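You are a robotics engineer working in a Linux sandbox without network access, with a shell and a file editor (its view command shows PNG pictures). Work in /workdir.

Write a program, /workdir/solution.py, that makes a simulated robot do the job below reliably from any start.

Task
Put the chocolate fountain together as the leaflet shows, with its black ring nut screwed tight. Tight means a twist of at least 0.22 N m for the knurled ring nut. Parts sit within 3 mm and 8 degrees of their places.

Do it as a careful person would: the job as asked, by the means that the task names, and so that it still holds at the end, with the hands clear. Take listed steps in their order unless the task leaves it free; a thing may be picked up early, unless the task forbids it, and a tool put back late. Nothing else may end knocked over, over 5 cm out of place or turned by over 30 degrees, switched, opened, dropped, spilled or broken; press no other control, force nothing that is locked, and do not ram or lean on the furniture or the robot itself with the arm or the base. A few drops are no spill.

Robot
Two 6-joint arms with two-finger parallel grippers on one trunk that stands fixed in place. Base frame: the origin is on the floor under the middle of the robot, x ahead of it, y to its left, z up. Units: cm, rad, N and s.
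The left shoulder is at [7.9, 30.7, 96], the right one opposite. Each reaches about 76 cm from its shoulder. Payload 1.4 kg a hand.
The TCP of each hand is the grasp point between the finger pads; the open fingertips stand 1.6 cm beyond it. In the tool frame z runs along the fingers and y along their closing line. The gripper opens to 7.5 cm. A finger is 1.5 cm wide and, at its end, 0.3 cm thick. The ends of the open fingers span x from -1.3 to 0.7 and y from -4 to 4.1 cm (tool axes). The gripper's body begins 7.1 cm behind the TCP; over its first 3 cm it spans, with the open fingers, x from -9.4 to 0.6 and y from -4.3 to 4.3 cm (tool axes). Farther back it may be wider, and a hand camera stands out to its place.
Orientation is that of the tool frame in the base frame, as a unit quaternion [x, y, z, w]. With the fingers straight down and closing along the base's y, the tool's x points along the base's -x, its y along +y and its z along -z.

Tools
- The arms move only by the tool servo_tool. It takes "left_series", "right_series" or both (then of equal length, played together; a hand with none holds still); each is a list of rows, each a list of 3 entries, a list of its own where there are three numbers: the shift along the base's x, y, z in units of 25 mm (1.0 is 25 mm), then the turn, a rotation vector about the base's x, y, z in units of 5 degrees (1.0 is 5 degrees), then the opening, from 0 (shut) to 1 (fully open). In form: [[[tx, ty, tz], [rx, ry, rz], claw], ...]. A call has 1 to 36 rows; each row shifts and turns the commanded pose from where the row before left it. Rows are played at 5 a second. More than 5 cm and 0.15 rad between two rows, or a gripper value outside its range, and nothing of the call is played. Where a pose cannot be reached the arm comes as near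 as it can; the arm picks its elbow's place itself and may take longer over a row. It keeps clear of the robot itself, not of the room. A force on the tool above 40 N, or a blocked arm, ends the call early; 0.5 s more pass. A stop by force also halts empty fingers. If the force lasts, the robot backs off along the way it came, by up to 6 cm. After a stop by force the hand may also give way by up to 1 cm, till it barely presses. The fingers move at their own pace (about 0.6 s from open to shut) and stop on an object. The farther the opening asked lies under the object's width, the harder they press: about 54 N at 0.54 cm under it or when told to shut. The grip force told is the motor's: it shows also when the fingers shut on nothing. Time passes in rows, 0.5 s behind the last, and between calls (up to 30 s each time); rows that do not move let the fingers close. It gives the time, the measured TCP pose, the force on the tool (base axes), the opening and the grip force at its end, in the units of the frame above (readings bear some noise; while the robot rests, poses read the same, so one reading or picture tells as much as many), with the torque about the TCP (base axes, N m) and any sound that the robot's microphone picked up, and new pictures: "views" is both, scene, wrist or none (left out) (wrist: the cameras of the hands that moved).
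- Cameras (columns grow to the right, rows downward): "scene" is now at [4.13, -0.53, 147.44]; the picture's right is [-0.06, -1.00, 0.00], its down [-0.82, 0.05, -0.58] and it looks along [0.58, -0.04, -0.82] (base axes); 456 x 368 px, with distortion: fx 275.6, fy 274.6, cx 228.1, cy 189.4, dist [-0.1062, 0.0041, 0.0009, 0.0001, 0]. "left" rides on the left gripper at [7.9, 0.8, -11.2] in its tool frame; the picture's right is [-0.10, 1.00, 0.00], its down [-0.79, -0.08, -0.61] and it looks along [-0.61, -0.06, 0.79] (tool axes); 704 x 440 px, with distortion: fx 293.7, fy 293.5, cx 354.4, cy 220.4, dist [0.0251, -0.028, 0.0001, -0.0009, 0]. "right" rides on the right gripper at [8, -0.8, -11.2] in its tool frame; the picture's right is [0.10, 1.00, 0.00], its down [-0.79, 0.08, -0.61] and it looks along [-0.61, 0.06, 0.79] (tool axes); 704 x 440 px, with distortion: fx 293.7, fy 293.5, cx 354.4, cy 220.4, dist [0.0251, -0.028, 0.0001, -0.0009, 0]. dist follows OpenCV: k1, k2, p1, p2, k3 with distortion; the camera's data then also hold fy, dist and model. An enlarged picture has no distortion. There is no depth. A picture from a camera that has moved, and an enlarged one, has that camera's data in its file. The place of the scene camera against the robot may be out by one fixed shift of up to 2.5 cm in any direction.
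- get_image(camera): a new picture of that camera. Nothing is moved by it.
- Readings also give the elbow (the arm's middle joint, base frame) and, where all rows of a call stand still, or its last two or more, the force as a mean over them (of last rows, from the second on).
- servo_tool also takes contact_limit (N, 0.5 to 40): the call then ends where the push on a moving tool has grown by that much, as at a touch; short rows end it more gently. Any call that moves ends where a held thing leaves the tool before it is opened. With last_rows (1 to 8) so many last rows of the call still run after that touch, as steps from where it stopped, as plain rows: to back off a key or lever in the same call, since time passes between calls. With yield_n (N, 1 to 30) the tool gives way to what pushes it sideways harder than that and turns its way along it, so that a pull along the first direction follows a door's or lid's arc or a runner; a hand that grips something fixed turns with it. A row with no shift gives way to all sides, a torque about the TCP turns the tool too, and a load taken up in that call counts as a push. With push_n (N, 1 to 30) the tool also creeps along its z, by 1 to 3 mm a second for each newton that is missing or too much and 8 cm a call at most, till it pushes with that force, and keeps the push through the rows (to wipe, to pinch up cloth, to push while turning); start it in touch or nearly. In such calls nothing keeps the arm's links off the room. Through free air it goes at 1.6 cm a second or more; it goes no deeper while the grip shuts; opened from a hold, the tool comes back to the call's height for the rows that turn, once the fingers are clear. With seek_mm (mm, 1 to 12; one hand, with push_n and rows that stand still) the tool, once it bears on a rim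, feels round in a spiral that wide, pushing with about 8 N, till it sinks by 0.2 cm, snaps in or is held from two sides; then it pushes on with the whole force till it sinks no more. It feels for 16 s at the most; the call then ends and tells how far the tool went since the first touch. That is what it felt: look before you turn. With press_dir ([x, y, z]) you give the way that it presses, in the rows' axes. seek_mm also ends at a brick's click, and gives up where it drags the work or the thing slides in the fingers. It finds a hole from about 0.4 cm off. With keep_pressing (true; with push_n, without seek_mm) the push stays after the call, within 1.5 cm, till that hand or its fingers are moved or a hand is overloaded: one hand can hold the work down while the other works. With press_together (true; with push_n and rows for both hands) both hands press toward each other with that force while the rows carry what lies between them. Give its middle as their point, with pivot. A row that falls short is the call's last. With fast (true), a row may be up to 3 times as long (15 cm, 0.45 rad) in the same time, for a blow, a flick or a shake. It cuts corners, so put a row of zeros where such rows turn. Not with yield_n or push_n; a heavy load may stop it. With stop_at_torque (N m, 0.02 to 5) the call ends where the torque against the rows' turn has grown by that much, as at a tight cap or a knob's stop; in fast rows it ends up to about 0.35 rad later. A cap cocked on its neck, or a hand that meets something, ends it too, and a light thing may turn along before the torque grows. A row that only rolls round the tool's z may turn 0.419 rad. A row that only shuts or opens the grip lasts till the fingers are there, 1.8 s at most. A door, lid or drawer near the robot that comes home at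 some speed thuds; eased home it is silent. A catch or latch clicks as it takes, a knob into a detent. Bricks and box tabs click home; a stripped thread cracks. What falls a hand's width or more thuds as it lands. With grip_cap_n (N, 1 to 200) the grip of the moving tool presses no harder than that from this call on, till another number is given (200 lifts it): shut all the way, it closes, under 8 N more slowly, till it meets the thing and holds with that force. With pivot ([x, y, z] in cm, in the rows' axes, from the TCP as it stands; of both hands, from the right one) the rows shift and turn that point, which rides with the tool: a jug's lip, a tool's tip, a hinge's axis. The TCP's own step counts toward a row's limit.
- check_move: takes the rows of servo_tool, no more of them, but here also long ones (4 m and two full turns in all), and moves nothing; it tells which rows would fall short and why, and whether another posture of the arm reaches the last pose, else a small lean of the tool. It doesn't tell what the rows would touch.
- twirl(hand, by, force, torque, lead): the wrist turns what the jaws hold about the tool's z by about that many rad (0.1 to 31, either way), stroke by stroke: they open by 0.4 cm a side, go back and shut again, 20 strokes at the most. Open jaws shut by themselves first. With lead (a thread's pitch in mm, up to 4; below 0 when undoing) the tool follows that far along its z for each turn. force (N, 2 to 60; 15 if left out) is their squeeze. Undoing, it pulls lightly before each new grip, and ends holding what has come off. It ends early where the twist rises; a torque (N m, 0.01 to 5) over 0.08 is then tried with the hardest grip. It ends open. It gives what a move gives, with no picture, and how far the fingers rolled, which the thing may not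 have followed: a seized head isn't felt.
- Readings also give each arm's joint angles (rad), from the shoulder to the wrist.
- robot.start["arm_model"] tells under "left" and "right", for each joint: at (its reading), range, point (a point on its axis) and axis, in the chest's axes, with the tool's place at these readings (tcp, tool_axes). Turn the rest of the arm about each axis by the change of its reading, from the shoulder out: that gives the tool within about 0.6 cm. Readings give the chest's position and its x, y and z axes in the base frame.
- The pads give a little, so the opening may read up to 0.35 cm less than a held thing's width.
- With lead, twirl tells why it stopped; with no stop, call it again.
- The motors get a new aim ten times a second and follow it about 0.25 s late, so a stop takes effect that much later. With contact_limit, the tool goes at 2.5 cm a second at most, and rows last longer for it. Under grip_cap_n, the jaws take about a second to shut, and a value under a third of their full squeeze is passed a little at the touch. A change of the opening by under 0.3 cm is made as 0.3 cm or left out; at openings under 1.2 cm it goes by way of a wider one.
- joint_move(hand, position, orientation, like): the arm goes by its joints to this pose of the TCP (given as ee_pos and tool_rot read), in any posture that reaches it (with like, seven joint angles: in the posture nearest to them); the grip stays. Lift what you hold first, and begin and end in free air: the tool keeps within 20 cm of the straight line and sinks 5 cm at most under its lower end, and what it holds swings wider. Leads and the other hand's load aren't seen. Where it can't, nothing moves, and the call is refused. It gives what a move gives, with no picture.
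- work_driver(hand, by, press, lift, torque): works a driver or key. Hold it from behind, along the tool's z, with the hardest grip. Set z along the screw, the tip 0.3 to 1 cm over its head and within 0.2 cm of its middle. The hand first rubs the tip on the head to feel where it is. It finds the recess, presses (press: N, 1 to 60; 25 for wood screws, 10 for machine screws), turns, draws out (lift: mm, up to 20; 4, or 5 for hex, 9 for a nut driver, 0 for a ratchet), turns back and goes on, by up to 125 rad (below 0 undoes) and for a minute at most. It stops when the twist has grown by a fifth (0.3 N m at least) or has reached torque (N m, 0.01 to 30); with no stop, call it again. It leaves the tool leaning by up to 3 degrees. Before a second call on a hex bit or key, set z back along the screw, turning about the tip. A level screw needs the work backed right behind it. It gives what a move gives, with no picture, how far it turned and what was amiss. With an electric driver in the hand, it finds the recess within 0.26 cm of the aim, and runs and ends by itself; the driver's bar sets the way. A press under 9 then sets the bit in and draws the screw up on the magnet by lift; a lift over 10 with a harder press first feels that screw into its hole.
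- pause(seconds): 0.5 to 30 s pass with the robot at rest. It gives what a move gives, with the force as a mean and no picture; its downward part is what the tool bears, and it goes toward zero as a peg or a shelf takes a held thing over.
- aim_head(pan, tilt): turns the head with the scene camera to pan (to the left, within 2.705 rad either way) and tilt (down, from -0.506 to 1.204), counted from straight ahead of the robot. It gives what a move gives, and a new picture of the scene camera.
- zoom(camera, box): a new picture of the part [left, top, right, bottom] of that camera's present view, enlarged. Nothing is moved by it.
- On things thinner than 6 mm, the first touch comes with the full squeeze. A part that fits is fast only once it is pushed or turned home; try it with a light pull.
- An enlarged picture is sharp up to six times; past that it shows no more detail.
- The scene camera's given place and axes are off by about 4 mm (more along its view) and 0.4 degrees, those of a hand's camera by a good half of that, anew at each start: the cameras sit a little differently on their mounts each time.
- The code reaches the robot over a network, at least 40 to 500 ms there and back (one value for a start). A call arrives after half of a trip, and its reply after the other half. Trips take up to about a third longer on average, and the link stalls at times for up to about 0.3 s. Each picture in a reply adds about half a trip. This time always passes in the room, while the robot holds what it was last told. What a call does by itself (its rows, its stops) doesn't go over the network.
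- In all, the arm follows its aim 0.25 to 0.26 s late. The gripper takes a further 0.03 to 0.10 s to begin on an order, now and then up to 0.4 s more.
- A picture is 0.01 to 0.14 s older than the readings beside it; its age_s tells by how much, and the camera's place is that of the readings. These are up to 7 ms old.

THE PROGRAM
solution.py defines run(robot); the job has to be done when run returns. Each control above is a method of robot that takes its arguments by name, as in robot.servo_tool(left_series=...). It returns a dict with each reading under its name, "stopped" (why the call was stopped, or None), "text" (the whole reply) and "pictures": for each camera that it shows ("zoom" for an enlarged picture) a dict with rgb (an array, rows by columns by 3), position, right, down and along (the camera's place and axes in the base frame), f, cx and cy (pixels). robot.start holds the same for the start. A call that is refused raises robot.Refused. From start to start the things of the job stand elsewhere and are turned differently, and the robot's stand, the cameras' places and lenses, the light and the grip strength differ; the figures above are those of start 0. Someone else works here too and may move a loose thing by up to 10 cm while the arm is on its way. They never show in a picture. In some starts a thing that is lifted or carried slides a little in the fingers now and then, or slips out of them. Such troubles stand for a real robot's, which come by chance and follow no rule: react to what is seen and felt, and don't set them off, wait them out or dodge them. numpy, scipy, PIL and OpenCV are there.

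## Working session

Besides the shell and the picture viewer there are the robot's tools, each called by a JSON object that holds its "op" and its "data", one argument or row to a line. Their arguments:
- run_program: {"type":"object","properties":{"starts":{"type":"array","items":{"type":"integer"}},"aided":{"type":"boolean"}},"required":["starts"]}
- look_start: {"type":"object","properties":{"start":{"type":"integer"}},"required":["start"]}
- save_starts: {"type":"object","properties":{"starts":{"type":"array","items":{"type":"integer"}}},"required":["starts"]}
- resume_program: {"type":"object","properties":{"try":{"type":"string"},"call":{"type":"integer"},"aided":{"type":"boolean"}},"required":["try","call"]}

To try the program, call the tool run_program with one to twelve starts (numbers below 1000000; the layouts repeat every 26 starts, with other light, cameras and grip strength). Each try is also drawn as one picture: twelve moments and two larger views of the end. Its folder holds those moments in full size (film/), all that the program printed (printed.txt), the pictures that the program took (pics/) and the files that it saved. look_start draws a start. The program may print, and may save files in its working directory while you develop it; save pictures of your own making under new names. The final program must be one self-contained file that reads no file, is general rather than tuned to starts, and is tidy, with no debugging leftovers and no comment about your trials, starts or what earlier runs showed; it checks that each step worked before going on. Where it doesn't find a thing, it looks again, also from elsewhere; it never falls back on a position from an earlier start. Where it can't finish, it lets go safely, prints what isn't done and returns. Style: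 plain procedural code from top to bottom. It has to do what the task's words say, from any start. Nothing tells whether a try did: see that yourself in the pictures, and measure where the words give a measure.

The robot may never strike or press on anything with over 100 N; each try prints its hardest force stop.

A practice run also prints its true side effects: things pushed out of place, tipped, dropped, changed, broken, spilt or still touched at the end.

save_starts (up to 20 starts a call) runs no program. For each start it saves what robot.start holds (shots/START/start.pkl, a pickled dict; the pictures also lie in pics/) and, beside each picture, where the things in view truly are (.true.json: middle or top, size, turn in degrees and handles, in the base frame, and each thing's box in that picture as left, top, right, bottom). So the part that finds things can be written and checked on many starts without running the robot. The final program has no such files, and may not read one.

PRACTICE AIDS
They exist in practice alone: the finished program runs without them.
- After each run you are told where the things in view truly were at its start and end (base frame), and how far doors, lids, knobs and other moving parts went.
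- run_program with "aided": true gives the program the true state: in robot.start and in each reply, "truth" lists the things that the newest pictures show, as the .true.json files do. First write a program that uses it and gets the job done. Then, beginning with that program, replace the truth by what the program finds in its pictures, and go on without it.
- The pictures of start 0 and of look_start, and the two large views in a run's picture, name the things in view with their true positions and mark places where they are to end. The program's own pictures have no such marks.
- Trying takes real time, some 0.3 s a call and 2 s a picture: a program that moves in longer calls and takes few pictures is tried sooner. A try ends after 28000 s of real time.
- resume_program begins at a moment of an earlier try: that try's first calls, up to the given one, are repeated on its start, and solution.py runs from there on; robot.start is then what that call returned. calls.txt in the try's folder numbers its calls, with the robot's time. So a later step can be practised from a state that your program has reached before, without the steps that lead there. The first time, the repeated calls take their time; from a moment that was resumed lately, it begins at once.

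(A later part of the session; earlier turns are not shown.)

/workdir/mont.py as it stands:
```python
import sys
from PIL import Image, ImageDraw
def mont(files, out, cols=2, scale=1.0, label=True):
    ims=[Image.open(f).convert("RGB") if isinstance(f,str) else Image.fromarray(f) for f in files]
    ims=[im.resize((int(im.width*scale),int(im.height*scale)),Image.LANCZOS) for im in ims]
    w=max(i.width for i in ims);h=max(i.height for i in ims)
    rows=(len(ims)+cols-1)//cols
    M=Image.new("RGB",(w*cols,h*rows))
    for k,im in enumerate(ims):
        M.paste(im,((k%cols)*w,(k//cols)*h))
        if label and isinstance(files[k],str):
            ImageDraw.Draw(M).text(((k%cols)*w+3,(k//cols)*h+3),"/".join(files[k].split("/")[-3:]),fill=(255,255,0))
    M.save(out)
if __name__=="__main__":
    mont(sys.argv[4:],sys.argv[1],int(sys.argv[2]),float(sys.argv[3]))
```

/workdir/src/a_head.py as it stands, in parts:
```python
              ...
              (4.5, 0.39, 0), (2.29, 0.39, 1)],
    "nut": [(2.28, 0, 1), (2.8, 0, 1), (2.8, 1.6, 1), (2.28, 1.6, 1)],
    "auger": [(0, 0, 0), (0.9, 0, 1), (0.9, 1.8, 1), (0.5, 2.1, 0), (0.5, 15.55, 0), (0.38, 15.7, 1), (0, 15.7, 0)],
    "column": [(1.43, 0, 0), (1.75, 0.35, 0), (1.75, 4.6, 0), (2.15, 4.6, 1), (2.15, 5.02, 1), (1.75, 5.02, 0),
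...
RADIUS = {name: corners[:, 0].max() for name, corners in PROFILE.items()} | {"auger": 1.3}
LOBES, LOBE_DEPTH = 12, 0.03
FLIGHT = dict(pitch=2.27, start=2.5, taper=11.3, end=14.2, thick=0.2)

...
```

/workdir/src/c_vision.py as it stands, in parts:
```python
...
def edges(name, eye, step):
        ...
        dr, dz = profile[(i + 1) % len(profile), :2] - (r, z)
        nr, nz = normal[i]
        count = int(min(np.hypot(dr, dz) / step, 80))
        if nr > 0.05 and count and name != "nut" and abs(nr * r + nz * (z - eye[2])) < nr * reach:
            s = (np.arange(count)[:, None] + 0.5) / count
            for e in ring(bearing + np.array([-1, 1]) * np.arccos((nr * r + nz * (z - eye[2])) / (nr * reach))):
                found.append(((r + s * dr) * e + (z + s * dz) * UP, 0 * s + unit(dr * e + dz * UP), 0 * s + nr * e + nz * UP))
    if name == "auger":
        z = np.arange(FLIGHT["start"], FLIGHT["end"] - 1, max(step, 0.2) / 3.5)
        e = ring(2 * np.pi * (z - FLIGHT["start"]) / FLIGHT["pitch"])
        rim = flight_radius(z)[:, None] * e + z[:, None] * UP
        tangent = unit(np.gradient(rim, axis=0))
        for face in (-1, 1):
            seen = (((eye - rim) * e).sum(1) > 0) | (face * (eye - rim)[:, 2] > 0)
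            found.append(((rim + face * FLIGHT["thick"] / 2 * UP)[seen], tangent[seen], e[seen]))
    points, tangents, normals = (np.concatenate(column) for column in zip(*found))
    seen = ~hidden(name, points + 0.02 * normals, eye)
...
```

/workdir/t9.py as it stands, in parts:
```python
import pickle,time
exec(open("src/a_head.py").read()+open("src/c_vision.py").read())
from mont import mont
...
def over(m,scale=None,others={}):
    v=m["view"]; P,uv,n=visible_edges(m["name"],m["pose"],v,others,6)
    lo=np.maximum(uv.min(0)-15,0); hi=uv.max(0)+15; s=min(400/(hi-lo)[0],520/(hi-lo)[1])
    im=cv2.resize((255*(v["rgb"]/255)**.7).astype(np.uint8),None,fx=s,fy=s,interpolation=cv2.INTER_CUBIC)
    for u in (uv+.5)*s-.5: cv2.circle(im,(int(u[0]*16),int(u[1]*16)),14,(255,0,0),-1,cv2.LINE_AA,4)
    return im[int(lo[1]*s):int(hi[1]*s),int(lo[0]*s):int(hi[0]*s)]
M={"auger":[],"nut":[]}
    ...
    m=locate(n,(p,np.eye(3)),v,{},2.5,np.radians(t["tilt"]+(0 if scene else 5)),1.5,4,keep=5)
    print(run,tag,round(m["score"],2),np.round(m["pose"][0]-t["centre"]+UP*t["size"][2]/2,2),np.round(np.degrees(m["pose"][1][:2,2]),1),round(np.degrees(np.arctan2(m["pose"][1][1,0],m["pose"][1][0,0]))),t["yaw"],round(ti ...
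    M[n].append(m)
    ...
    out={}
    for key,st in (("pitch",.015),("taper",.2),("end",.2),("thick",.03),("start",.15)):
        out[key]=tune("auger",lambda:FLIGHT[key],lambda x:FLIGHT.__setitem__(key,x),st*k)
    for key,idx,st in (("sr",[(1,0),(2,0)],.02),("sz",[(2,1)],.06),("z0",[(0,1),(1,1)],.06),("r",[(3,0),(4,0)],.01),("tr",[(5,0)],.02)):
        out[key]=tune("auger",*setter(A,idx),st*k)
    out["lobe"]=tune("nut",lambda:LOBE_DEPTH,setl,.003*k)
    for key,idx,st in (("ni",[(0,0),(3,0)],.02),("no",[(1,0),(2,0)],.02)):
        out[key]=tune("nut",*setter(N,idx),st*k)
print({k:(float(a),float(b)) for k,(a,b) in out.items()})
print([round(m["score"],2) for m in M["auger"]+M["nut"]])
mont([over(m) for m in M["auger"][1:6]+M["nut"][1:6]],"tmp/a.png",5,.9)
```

View /workdir/tmp/a.png

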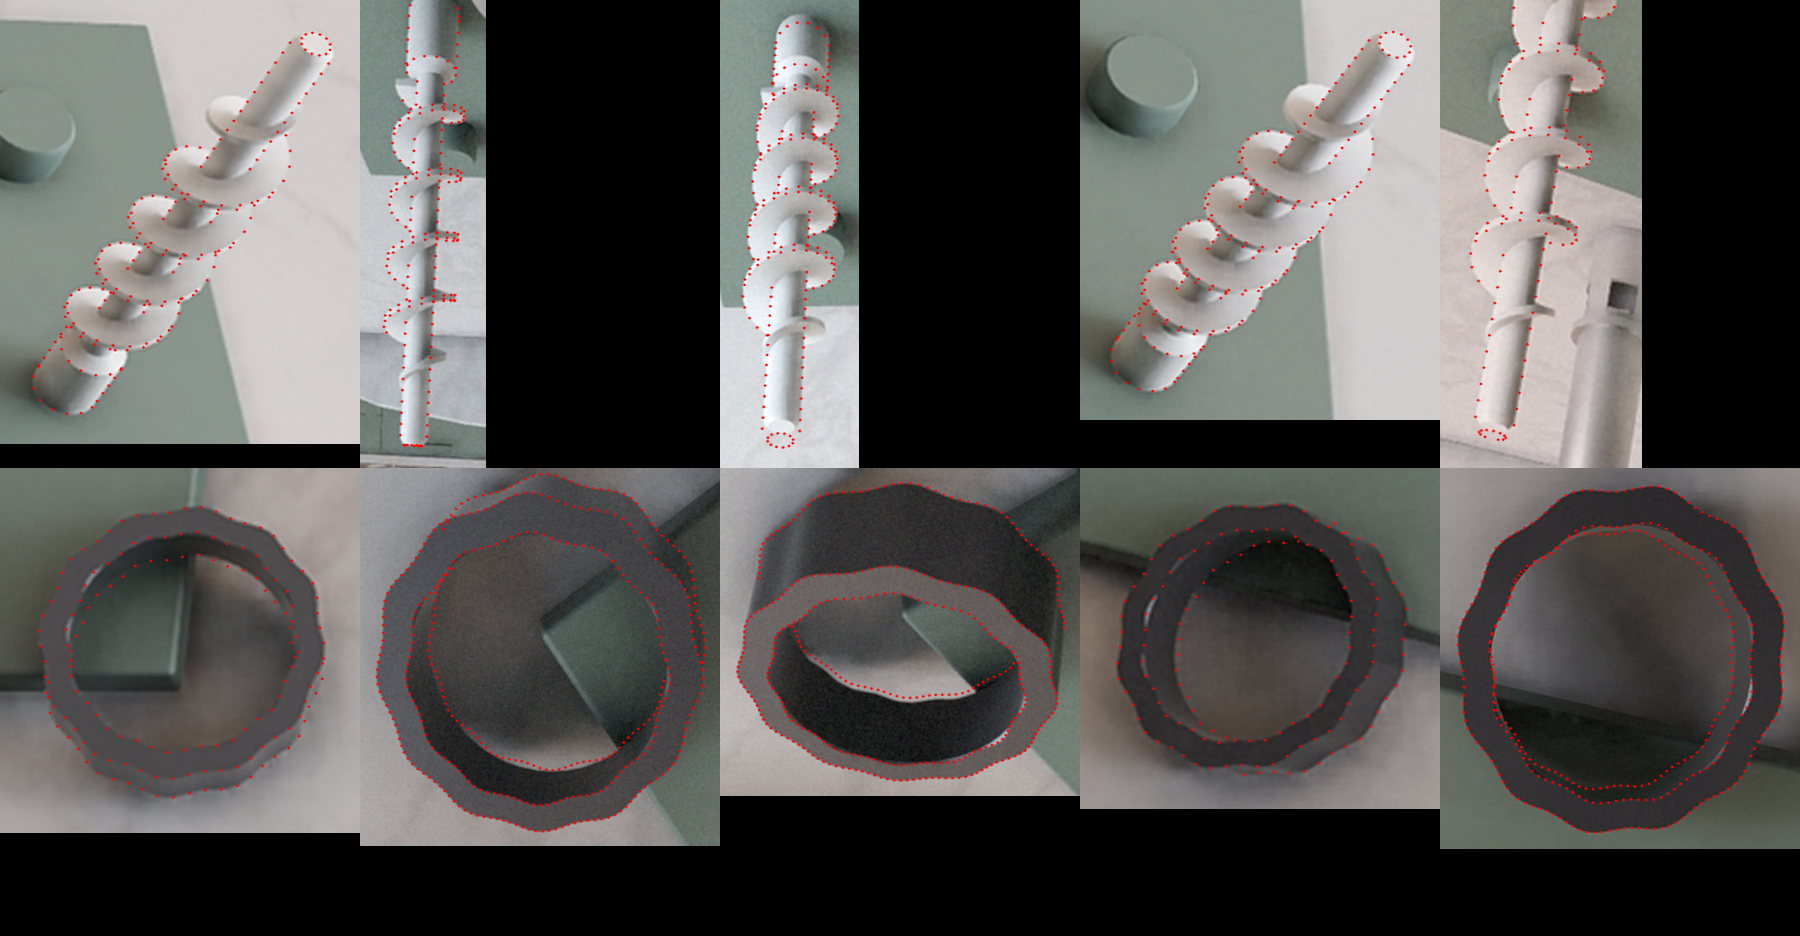

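```bash
cd /workdir && python3 - <<'EOF'
import re
s=open("src/a_head.py").read()
s=s.replace('"nut": [(2.28, 0, 1), (2.8, 0, 1), (2.8, 1.6, 1), (2.28, 1.6, 1)]','"nut": [(2.27, 0.25, 1), (2.52, 0, 0), (2.8, 0, 1), (2.8, 1.6, 1), (2.27, 1.6, 1)]')
s=s.replace("LOBES, LOBE_DEPTH = 12, 0.03","LOBES, LOBE_DEPTH = 12, 0.021")
s=s.replace("FLIGHT = dict(pitch=2.27, start=2.5, taper=11.3, end=14.2, thick=0.2)","FLIGHT = dict(pitch=2.24, start=2.5, taper=11.7, end=13.8, thick=0.2)")
s=s.replace("(0.9, 0, 1), (0.9, 1.8, 1), (0.5, 2.1, 0), (0.5, 15.55, 0), (0.38, 15.7, 1)","(0.92, 0, 1), (0.92, 2.0, 1), (0.5, 2.3, 0), (0.5, 15.55, 0), (0.35, 15.7, 1)")
open("src/a_head.py","w").write(s)
s=open("src/c_vision.py").read()
s=s.replace('np.arange(FLIGHT["start"], FLIGHT["end"] - 1, max','np.arange(FLIGHT["start"], 13.2, max')
open("src/c_vision.py","w").write(s)
s=open("t9.py").read()
s=s.replace('("z0",[(0,1),(1,1)],.06),','').replace('("ni",[(0,0),(3,0)],.02),("no",[(1,0),(2,0)],.02)','("ni",[(0,0),(4,0)],.02),("no",[(2,0),(3,0)],.02),("nc",[(0,1)],.04)').replace('    print(run,tag','    0 and print(run,tag').replace('("start",.15)','')
s=s.replace('print([round(m["score"],2) for m in M["auger"]+M["nut"]])','print(np.round([m["score"] for m in M["auger"]+M["nut"]],2)); print(np.round([np.degrees(np.arctan2(m["pose"][1][1,0],m["pose"][1][0,0])) for m in M["auger"]]))')
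s=s.replace('mont([over(m) for m in M["auger"][1:6]+M["nut"][1:6]],"tmp/a.png",5,.9)','mont([over(m) for m in M["auger"][1:6]],"tmp/a.png",5,.9)')
open("t9.py","w").write(s)
EOF
python3 t9.py
```

```text
{'pitch': (2.233, 0.498), 'taper': (11.7, 0.495), 'end': (14.0, 0.494), 'thick': (0.215, 0.494), 'sr': (0.92, 0.496), 'sz': (1.94, 0.496), 'r': (0.495, 0.497), 'tr': (0.35, 0.499), 'lobe': (0.021, 0.48), 'ni': (2.27, 0.48), 'no': (2.8, 0.48), 'nc': (0.19, 0.482)}
[0.54 0.5  0.47 0.51 0.46 0.54 0.47 0.47 0.47 0.47 0.41 0.56 0.51]
[-57. -63. -62. -65. -87. -86. -66.]
```

View /workdir/tmp/a.png

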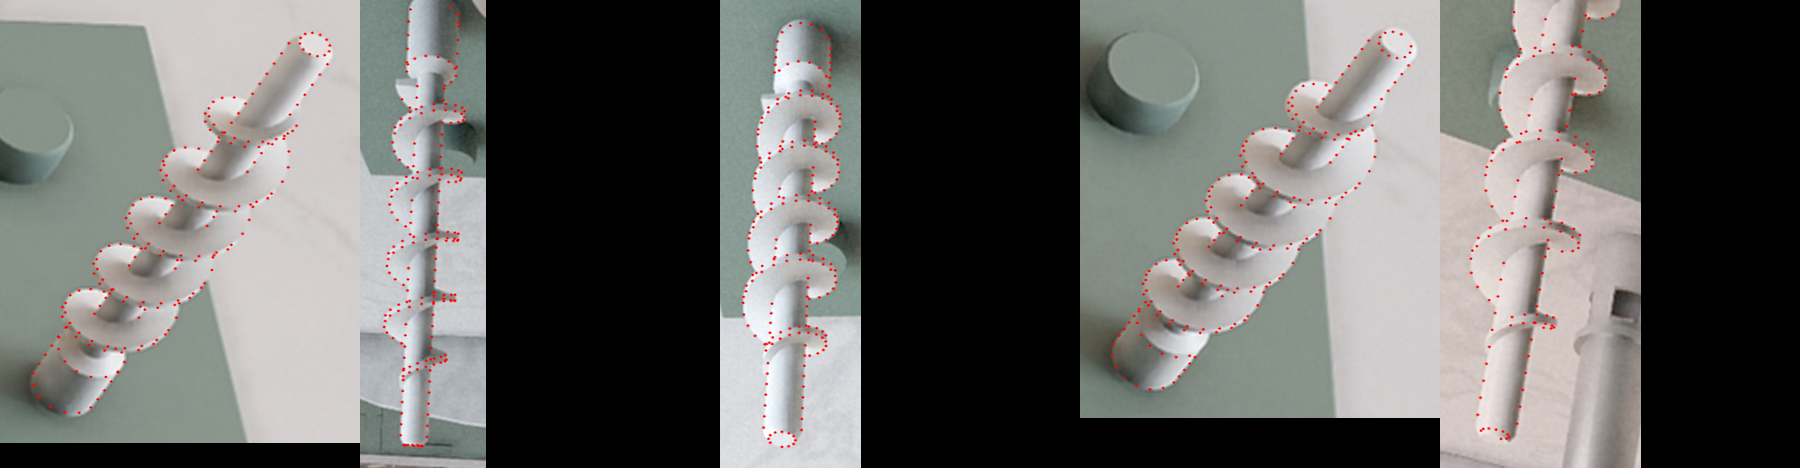

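```bash
cd /workdir; ls -la . src tmp runs | head -120
```

```text
.:
total 116
drwxr-xr-x  9 agent agent  4096 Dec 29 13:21 .
drwxr-xr-x 22 root  root   4096 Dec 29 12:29 ..
drwxr-xr-x  2 agent agent  4096 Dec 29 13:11 __pycache__
-rw-r--r--  1 agent agent  3852 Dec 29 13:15 calib.py
-rw-r--r--  1 agent agent  1123 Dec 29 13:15 calib2.py
-rw-r--r--  1 agent agent  3999 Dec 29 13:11 dev.py
-rw-r--r--  1 agent agent  2450 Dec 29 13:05 kin.py
-rw-r--r--  1 agent agent   774 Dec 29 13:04 mont.py
drwxr-xr-x  2 agent agent  4096 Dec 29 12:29 pics
drwxr-xr-x  8 agent agent  4096 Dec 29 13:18 runs
-rw-r--r--  1 agent agent   974 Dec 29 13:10 shapes0.py
-rw-r--r--  1 agent agent   833 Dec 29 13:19 shapes1.py
drwxr-xr-x 15 agent agent  4096 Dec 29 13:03 shots
-rw-r--r--  1 agent agent   896 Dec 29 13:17 solution.py
drwxr-xr-x  2 agent agent  4096 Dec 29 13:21 src
drwxr-xr-x  3 agent agent  4096 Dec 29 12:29 start0
-rw-r--r--  1 agent agent   680 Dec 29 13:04 t1.py
-rw-r--r--  1 agent agent   243 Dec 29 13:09 t2.py
-rw-r--r--  1 agent agent  1251 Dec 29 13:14 t3.py
-rw-r--r--  1 agent agent   497 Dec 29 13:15 t4.py
-rw-r--r--  1 agent agent  1532 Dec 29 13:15 t5.py
-rw-r--r--  1 agent agent  1274 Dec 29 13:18 t6.py
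-rw-r--r--  1 agent agent  1635 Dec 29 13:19 t7.py
-rw-r--r--  1 agent agent  1496 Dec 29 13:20 t8.py
-rw-r--r--  1 agent agent  2649 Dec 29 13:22 t9.py
drwxr-xr-x  2 agent agent  4096 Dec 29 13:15 tmp
-rw-r--r--  1 agent agent 10023 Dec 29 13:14 vis.py

runs:
total 32
drwxr-xr-x 8 agent agent 4096 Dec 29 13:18 .
drwxr-xr-x 9 agent agent 4096 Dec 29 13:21 ..
drwxr-xr-x 4 agent agent 4096 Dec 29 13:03 002_start0
drwxr-xr-x 4 agent agent 4096 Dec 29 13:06 003_start0
drwxr-xr-x 4 agent agent 4096 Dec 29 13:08 004_start0
drwxr-xr-x 4 agent agent 4096 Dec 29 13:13 005_start6
drwxr-xr-x 4 agent agent 4096 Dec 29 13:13 005_start9
drwxr-xr-x 4 agent agent 4096 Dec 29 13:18 006_start0

src:
total 24
drwxr-xr-x 2 agent agent  4096 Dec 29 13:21 .
drwxr-xr-x 9 agent agent  4096 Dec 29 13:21 ..
-rw-r--r-- 1 agent agent  3483 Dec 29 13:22 a_head.py
-rw-r--r-- 1 agent agent 11690 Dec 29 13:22 c_vision.py

tmp:
total 459676
drwxr-xr-x 2 agent agent      4096 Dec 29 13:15 .
drwxr-xr-x 9 agent agent      4096 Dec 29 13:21 ..
-rw-r--r-- 1 agent agent    593951 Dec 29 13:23 a.png
-rw-r--r-- 1 agent agent   1821207 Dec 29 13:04 b.png
-rw-r--r-- 1 agent agent    932585 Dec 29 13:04 c.png
-rw-r--r-- 1 agent agent  86741567 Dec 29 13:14 fits0.pkl
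-rw-r--r-- 1 agent agent 190294511 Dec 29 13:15 fits1.pkl
-rw-r--r-- 1 agent agent 190294625 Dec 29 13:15 fits2.pkl
```

```bash
cd /workdir; cat src/a_head.py; cat src/c_vision.py
```

```text
"""Put the chocolate fountain together: basin, ring nut, auger, column, three tiers, crown.

Every part is a solid of revolution whose edges are fitted to the pictures. The frame of the scene
camera serves as the world. What the hand cameras see of known parts tells how far each arm truly
lies from its readings. Lengths are in cm, angles in rad; a pose is a pair (position, rotation matrix).
"""
import cv2
import numpy as np
from scipy.optimize import least_squares
from scipy.spatial.transform import Rotation

UP = np.array([0.0, 0.0, 1.0])
HANDS = ("left", "right")
SIDE = {"left": 1, "right": -1}

# Half cross-sections as corners (radius, height, shows as an edge), counter-clockwise.
TIER_COLLAR = [(2.17, 2.27, 1), (2.17, 4.2, 1), (1.79, 4.2, 1), (1.79, 1.15, 0), (2.17, 0.9, 0), (2.17, 1.8, 0)]
PROFILE = {name: np.array(corners, float) for name, corners in {
    "base": [(0, 0, 0), (7.4, 0, 0), (7.4, 5, 1), (6, 6, 1), (6, 6.2, 1), (2.24, 6.2, 0), (2.24, 8.2, 0),
             (1.94, 8.6, 1), (1.78, 8.44, 1), (1.78, 6.2, 0), (0, 6.2, 0)],
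    "basin": [(2.29, 0, 0), (4.5, 0, 0), (8.78, 1.87, 1), (8.9, 3.4, 1), (8.58, 3.4, 1), (8.49, 2.1, 1),
              (4.5, 0.39, 0), (2.29, 0.39, 1)],
    "nut": [(2.27, 0.25, 1), (2.52, 0, 0), (2.8, 0, 1), (2.8, 1.6, 1), (2.27, 1.6, 1)],
    "auger": [(0, 0, 0), (0.92, 0, 1), (0.92, 2.0, 1), (0.5, 2.3, 0), (0.5, 15.55, 0), (0.35, 15.7, 1), (0, 15.7, 0)],
    "column": [(1.43, 0, 0), (1.75, 0.35, 0), (1.75, 4.6, 0), (2.15, 4.6, 1), (2.15, 5.02, 1), (1.75, 5.02, 0),
               (1.75, 15.8, 0), (1.44, 16.2, 1)],
    "large tier": [(5.93, 0, 1), (6.2, 0.35, 1)] + TIER_COLLAR,
    "medium tier": [(4.79, 0, 1), (5.0, 0.35, 1)] + TIER_COLLAR,
    "small tier": [(3.74, 0, 1), (3.9, 0.35, 1)] + TIER_COLLAR,
    "crown": [(1.78, 0.15, 1), (2.15, 0, 1), (2.15, 1.5, 1), (2.62, 2.15, 0), (2.8, 3.2, 1), (2.59, 3.2, 1),
              (1.78, 1.5, 1)],
}.items()}
HEIGHT = {name: corners[:, 1].max() for name, corners in PROFILE.items()}
RADIUS = {name: corners[:, 0].max() for name, corners in PROFILE.items()} | {"auger": 1.3}
LOBES, LOBE_DEPTH = 12, 0.021
FLIGHT = dict(pitch=2.24, start=2.5, taper=11.7, end=13.8, thick=0.2)


class Trouble(Exception):
    """A step cannot be done."""


# ---------------------------------------------------------------- geometry

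def unit(v):
    v = np.asarray(v, float)
    return v / (np.linalg.norm(v, axis=-1, keepdims=True) + 1e-12)


def turn(vector):
    return cv2.Rodrigues(np.array(vector, float))[0]


def turn_vector(matrix):
    return Rotation.from_matrix(matrix).as_rotvec()


def swing(a, b):
    """The least rotation that takes the direction a to b."""
    axis = np.cross(a, b)
    return turn(unit(axis) * np.arctan2(np.linalg.norm(axis), np.dot(a, b)))


def angle(a, b):
    return np.arccos(np.clip(np.dot(a, b), -1, 1))


def compose(a, b):
    return a[0] + a[1] @ b[0], a[1] @ b[1]


def invert(pose):
    return -pose[0] @ pose[1], pose[1].T


def outward(pose, points):
    return points @ pose[1].T + pose[0]


def inward(pose, points):
    return (points - pose[0]) @ pose[1]


def nudge(pose, twist):
    """Shift along the world's axes and turn about the pose's own."""
    return pose[0] + twist[:3], pose[1] @ turn(twist[3:])


def shifted(pose, shift):
    return pose[0] + shift, pose[1]


def on_axis(pose, height):
    return pose[0] + height * pose[1][:, 2]


def ring(angles):
    return np.stack([np.cos(angles), np.sin(angles), 0 * angles], -1)


# ---------------------------------------------------------------- edges of the parts

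def face_normals(profile):
    step = np.roll(profile, -1, 0) - profile
    return unit(np.c_[step[:, 1], -step[:, 0]])


def hidden(name, points, eye):
    """Which points the part hides from the eye (all in the part's frame)."""
    profile = PROFILE[name][:, :2]
    normal, side, ray = face_normals(profile), np.roll(profile, -1, 0) - profile, eye - points
    nr, nz, level = normal[:, :1], normal[:, 1:], (normal * profile).sum(1)[:, None]
    u, w = level - nz * points[:, 2], -nz * ray[:, 2]
    a = nr ** 2 * (ray[:, :2] ** 2).sum(1) - w * w + 1e-12
    b = nr ** 2 * (points[:, :2] * ray[:, :2]).sum(1) - u * w
    c = nr ** 2 * (points[:, :2] ** 2).sum(1) - u * u
    root = np.sqrt(np.maximum(b * b - a * c, 0))
    t = np.stack([(-b - root) / a, (-b + root) / a])
    r = np.hypot(points[:, 0] + t * ray[:, 0], points[:, 1] + t * ray[:, 1])
    z = points[:, 2] + t * ray[:, 2]
    share = ((r - profile[:, :1]) * side[:, :1] + (z - profile[:, 1:]) * side[:, 1:]) / (side ** 2).sum(1)[:, None]
    return ((t > 1e-4) & (t < 1) & (share >= 0) & (share <= 1) & (np.abs(nr * r + nz * z - level) < 2e-3)).any((0, 1))


def flight_radius(z):
    return np.interp(z, [FLIGHT["taper"], FLIGHT["end"]], [RADIUS["auger"], 0.5]) * (z > FLIGHT["start"] - 0.2)


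def behind_flight(points, eye):
    """Which points the auger's screw flight hides."""
    q = points + np.linspace(0.25, 4.5, 18)[:, None, None] * unit(eye - points)
    phase = (q[..., 2] - FLIGHT["start"]) / FLIGHT["pitch"] - np.unwrap(np.arctan2(q[..., 1], q[..., 0]), axis=0) / (2 * np.pi)
    inside = np.hypot(q[..., 0], q[..., 1]) < flight_radius(q[..., 2])
    return ((np.diff(np.floor(phase), axis=0) != 0) & inside[1:]).any(0)


def edges(name, eye, step):
    """Points and tangents on the edges that the eye sees, in the part's frame."""
    profile = PROFILE[name]
    normal = face_normals(profile)
    reach, bearing = np.hypot(eye[0], eye[1]), np.arctan2(eye[1], eye[0])
    found = []
    for i, (r, z, sharp) in enumerate(profile):
        if sharp:
            e = ring(np.linspace(0, 2 * np.pi, int(np.clip(2 * np.pi * r / step, 12, 150)), endpoint=False))
            m = unit(normal[i] + normal[i - 1])
            found.append((r * e + z * UP, np.cross(UP, e), m[0] * e + m[1] * UP))
        dr, dz = profile[(i + 1) % len(profile), :2] - (r, z)
        nr, nz = normal[i]
        count = int(min(np.hypot(dr, dz) / step, 80))
        if nr > 0.05 and count and name != "nut" and abs(nr * r + nz * (z - eye[2])) < nr * reach:
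            s = (np.arange(count)[:, None] + 0.5) / count
            for e in ring(bearing + np.array([-1, 1]) * np.arccos((nr * r + nz * (z - eye[2])) / (nr * reach))):
                found.append(((r + s * dr) * e + (z + s * dz) * UP, 0 * s + unit(dr * e + dz * UP), 0 * s + nr * e + nz * UP))
    if name == "auger":
        z = np.arange(FLIGHT["start"], 13.2, max(step, 0.2) / 3.5)
        e = ring(2 * np.pi * (z - FLIGHT["start"]) / FLIGHT["pitch"])
        rim = flight_radius(z)[:, None] * e + z[:, None] * UP
        tangent = unit(np.gradient(rim, axis=0))
        for face in (-1, 1):
            seen = (((eye - rim) * e).sum(1) > 0) | (face * (eye - rim)[:, 2] > 0)
            found.append(((rim + face * FLIGHT["thick"] / 2 * UP)[seen], tangent[seen], e[seen]))
    points, tangents, normals = (np.concatenate(column) for column in zip(*found))
    seen = ~hidden(name, points + 0.02 * normals, eye)
    if name == "auger":
        seen &= ~behind_flight(points, eye)
    points, tangents = points[seen], tangents[seen]
    if name == "nut":
        phase = LOBES * np.arctan2(points[:, 1:2], points[:, :1])
        radial = points * (1, 1, 0)
        points = points + LOBE_DEPTH * np.cos(phase) * radial
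        tangents = unit(tangents - LOBE_DEPTH * LOBES * np.sin(phase) * unit(radial))
    return points, tangents


# ---------------------------------------------------------------- finding a part in a picture

def make_view(picture):
    axes = Rotation.from_matrix(np.column_stack([picture["right"], picture["down"], picture["along"]])).as_matrix()
    image = cv2.GaussianBlur(16 * np.sqrt(picture["rgb"].astype(np.float32) + 8), (0, 0), 0.8)
    return dict(pose=(np.array(picture["position"], float), axes), image=image, mask=np.zeros(image.shape[:2], np.uint8),
                rgb=picture["rgb"],  #dbg
                focal=np.array([picture["f"], picture.get("fy", picture["f"])]), flow={},
                centre=np.array([picture["cx"], picture["cy"]]), dist=np.array(picture.get("dist", np.zeros(5))))


def project(view, points, pose=None):
    local = inward(pose or view["pose"], points)
    depth = np.maximum(local[..., 2], 0.5)
    x, y = local[..., 0] / depth, local[..., 1] / depth
    k1, k2, p1, p2 = view["dist"][:4]
    if k1:
        r2 = np.minimum(x * x + y * y, 2.2)
        gain = 1 + k1 * r2 + k2 * r2 * r2
        x, y = x * gain + 2 * p1 * x * y + p2 * (r2 + 2 * x * x), y * gain + p1 * (r2 + 2 * y * y) + 2 * p2 * x * y
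    return np.stack([x, y], -1) * view["focal"] + view["centre"]


def visible_edges(name, pose, view, others, spacing):
    """Edge points that show in the view: in the part's frame, in the picture, and their normals there."""
    eye = view["pose"][0]
    points, tangents = edges(name, inward(pose, eye), spacing * np.linalg.norm(eye - pose[0]) / view["focal"][0])
    world = outward(pose, points)
    pixels = project(view, world)
    seen = (pixels > 3).all(1) & (pixels < np.array(view["mask"].shape[::-1]) - 4).all(1)
    seen &= inward(view["pose"], world)[:, 2] > 3
    seen[seen] = view["mask"][pixels[seen, 1].astype(int), pixels[seen, 0].astype(int)] == 0
    for other, where in others.items():
        if other != name and seen.any():
            seen[seen] = ~hidden(other, inward(where, world[seen]), inward(where, eye))
    along = unit(project(view, world[seen] + 0.01 * tangents[seen] @ pose[1].T) - pixels[seen])
    return points[seen], pixels[seen], np.c_[-along[:, 1], along[:, 0]]


def edge_flow(view, shrink):
    """Edge directions as doubled angles, so that they add up whichever side is the brighter."""
    if shrink not in view["flow"]:
        gx, gy = cv2.Sobel(view["image"], -1, 1, 0) / 8, cv2.Sobel(view["image"], -1, 0, 1) / 8
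        flow = np.dstack([(gx * gx - gy * gy).mean(2), 2 * (gx * gy).mean(2)]) / ((gx * gx + gy * gy).mean(2) + 9)[..., None]
        flow[view["mask"] > 0] = 0
        view["flow"][shrink] = cv2.GaussianBlur(flow, (0, 0), 0.6 * shrink)[::shrink, ::shrink]
    return view["flow"][shrink]


def slide(name, pose, view, others, reach, shrink):
    """The best shift of the part across the picture, up to reach, and its score."""
    points, pixels, normals = visible_edges(name, pose, view, others, 3 + 1.5 * shrink)
    if len(points) < 12:
        return -1.0, pose
    depth = inward(view["pose"], outward(pose, points.mean(0)))[2]
    pad = int(min(np.ceil(reach * view["focal"][0] / depth / shrink), 150))
    cells = np.round(pixels / shrink).astype(int)
    low, high = cells.min(0), cells.max(0) + 1
    stencil = np.zeros((high[1] - low[1], high[0] - low[0], 2), np.float32)
    np.add.at(stencil, (cells[:, 1] - low[1], cells[:, 0] - low[0]),
              np.c_[normals[:, 0] ** 2 - normals[:, 1] ** 2, 2 * normals[:, 0] * normals[:, 1]])
    flow = cv2.copyMakeBorder(edge_flow(view, shrink), pad, pad + 2, pad, pad + 2, cv2.BORDER_CONSTANT)
    score = cv2.matchTemplate(flow[low[1]:high[1] + 2 * pad, low[0]:high[0] + 2 * pad], stencil, cv2.TM_CCORR)
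    best = np.array(np.unravel_index(score.argmax(), score.shape))[::-1] - pad
    return score.max() / (len(points) + 10), shifted(pose, view["pose"][1][:, :2] @ (best * shrink * depth / view["focal"]))


def cross_edges(view, pixels, normals, reach):
    """Offsets and strengths of the picture's edges along each normal."""
    steps = np.arange(-reach - 1.5, reach + 1.6, 0.5)
    lines = pixels[:, None] + steps[:, None] * normals[:, None]
    along = np.c_[-normals[:, 1], normals[:, 0]][:, None]
    colour = sum(cv2.remap(view["image"], (lines + k * along).astype(np.float32), None, cv2.INTER_CUBIC,
                           borderMode=cv2.BORDER_REPLICATE) for k in (-1.5, 0, 1.5)) / 3
    slope = np.linalg.norm(colour[:, 2:] - colour[:, :-2], axis=2) / np.sqrt(3)
    a, b, c = slope[:, :-2], slope[:, 1:-1], slope[:, 2:]
    peak = (b > a) & (b >= c)
    return steps[2:-2] + 0.25 * peak * (a - c) / np.minimum(a - 2 * b + c, -1e-6), peak * b * b / (b * b + 9)


def refine(name, pose, view, others, spread, reaches=(6, 4, 3, 2)):
    """Draw the part's edges onto those of the picture. Gives the pose, its score and the matched points."""
    first, prior = pose, 1 / np.asarray(spread) ** 2
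    for reach in reaches:
        points, pixels, normals = visible_edges(name, pose, view, others, 5)
        if len(points) < 12:
            return dict(name=name, view=view, pose=first, score=0.0, count=0)
        offset, strength = cross_edges(view, pixels, normals, reach + 1)
        world = outward(pose, points)
        pull = np.stack([((project(view, world + 0.01 * e) - pixels) * normals).sum(1) / 0.01 for e in np.eye(3)], 1)
        jacobian = np.c_[pull, np.cross(world - pose[0], pull) @ pose[1]]
        gone = np.r_[pose[0] - first[0], turn_vector(first[1].T @ pose[1])]
        twist, rows = np.zeros(6), np.arange(len(points))
        for width in np.geomspace(reach / 2, reach / 4, 5):
            weight = strength / (1 + ((offset - (jacobian @ twist)[:, None]) / width) ** 2) ** 2
            chosen = weight.argmax(1)
            weight, target = weight[rows, chosen], offset[rows, chosen]
            weighted = jacobian.T * weight / (4 * width) ** 2
            twist = np.linalg.solve(weighted @ jacobian + np.diag(prior), weighted @ target - prior * gone)
        pose = nudge(pose, twist)
    return dict(name=name, view=view, pose=pose, score=weight.sum() / (len(points) + 10), count=len(points),
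                points=points, normals=normals, pixels=pixels + target[:, None] * normals, weight=weight)


def ladder(limit, step):
    count = int(np.ceil(limit / step - 0.5))
    return np.arange(-count, count + 1) * step


def locate(name, pose, view, others, reach, lean, depth=None, spin=0.0, keep=3):
    """Search round a guessed pose: reach across the view, depth along it, lean of the axis, spin about it."""
    depth = reach if depth is None else depth
    middle = on_axis(pose, HEIGHT[name] / 2)
    distance = np.linalg.norm(middle - view["pose"][0])
    sight = (middle - view["pose"][0]) / distance
    size = max(RADIUS[name], HEIGHT[name] / 2) * view["focal"][0] / distance
    shrink = int(np.clip(size * max(lean, 0.5 * depth / distance) / 4, 2, 6))
    grain = shrink / size
    spins = {"auger": ladder(min(spin, 2.8), 0.7), "nut": ladder(min(spin, 0.2), 0.17)}.get(name, [0.0])
    trials = []
    for tilt in [(x, y, 0) for x in ladder(lean, 3 * grain) for y in ladder(lean, 3 * grain) if np.hypot(x, y) < lean + 1.5 * grain]:
        for roll in spins:
            rotation = pose[1] @ turn(tilt) @ turn(roll * UP)
            for far in ladder(depth, 2 * grain * distance):
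                guess = middle + far * sight - HEIGHT[name] / 2 * rotation[:, 2], rotation
                trials.append(slide(name, guess, view, others, reach, shrink))
    trials.sort(key=lambda trial: -trial[0])
    spread = [max(depth, 0.3)] * 3 + [max(lean, 0.02)] * 2 + [0.3 if name in ("auger", "nut") else 1e-3]
    return max((refine(name, guess, view, others, spread) for _, guess in trials[:keep]), key=lambda match: match["score"])
```

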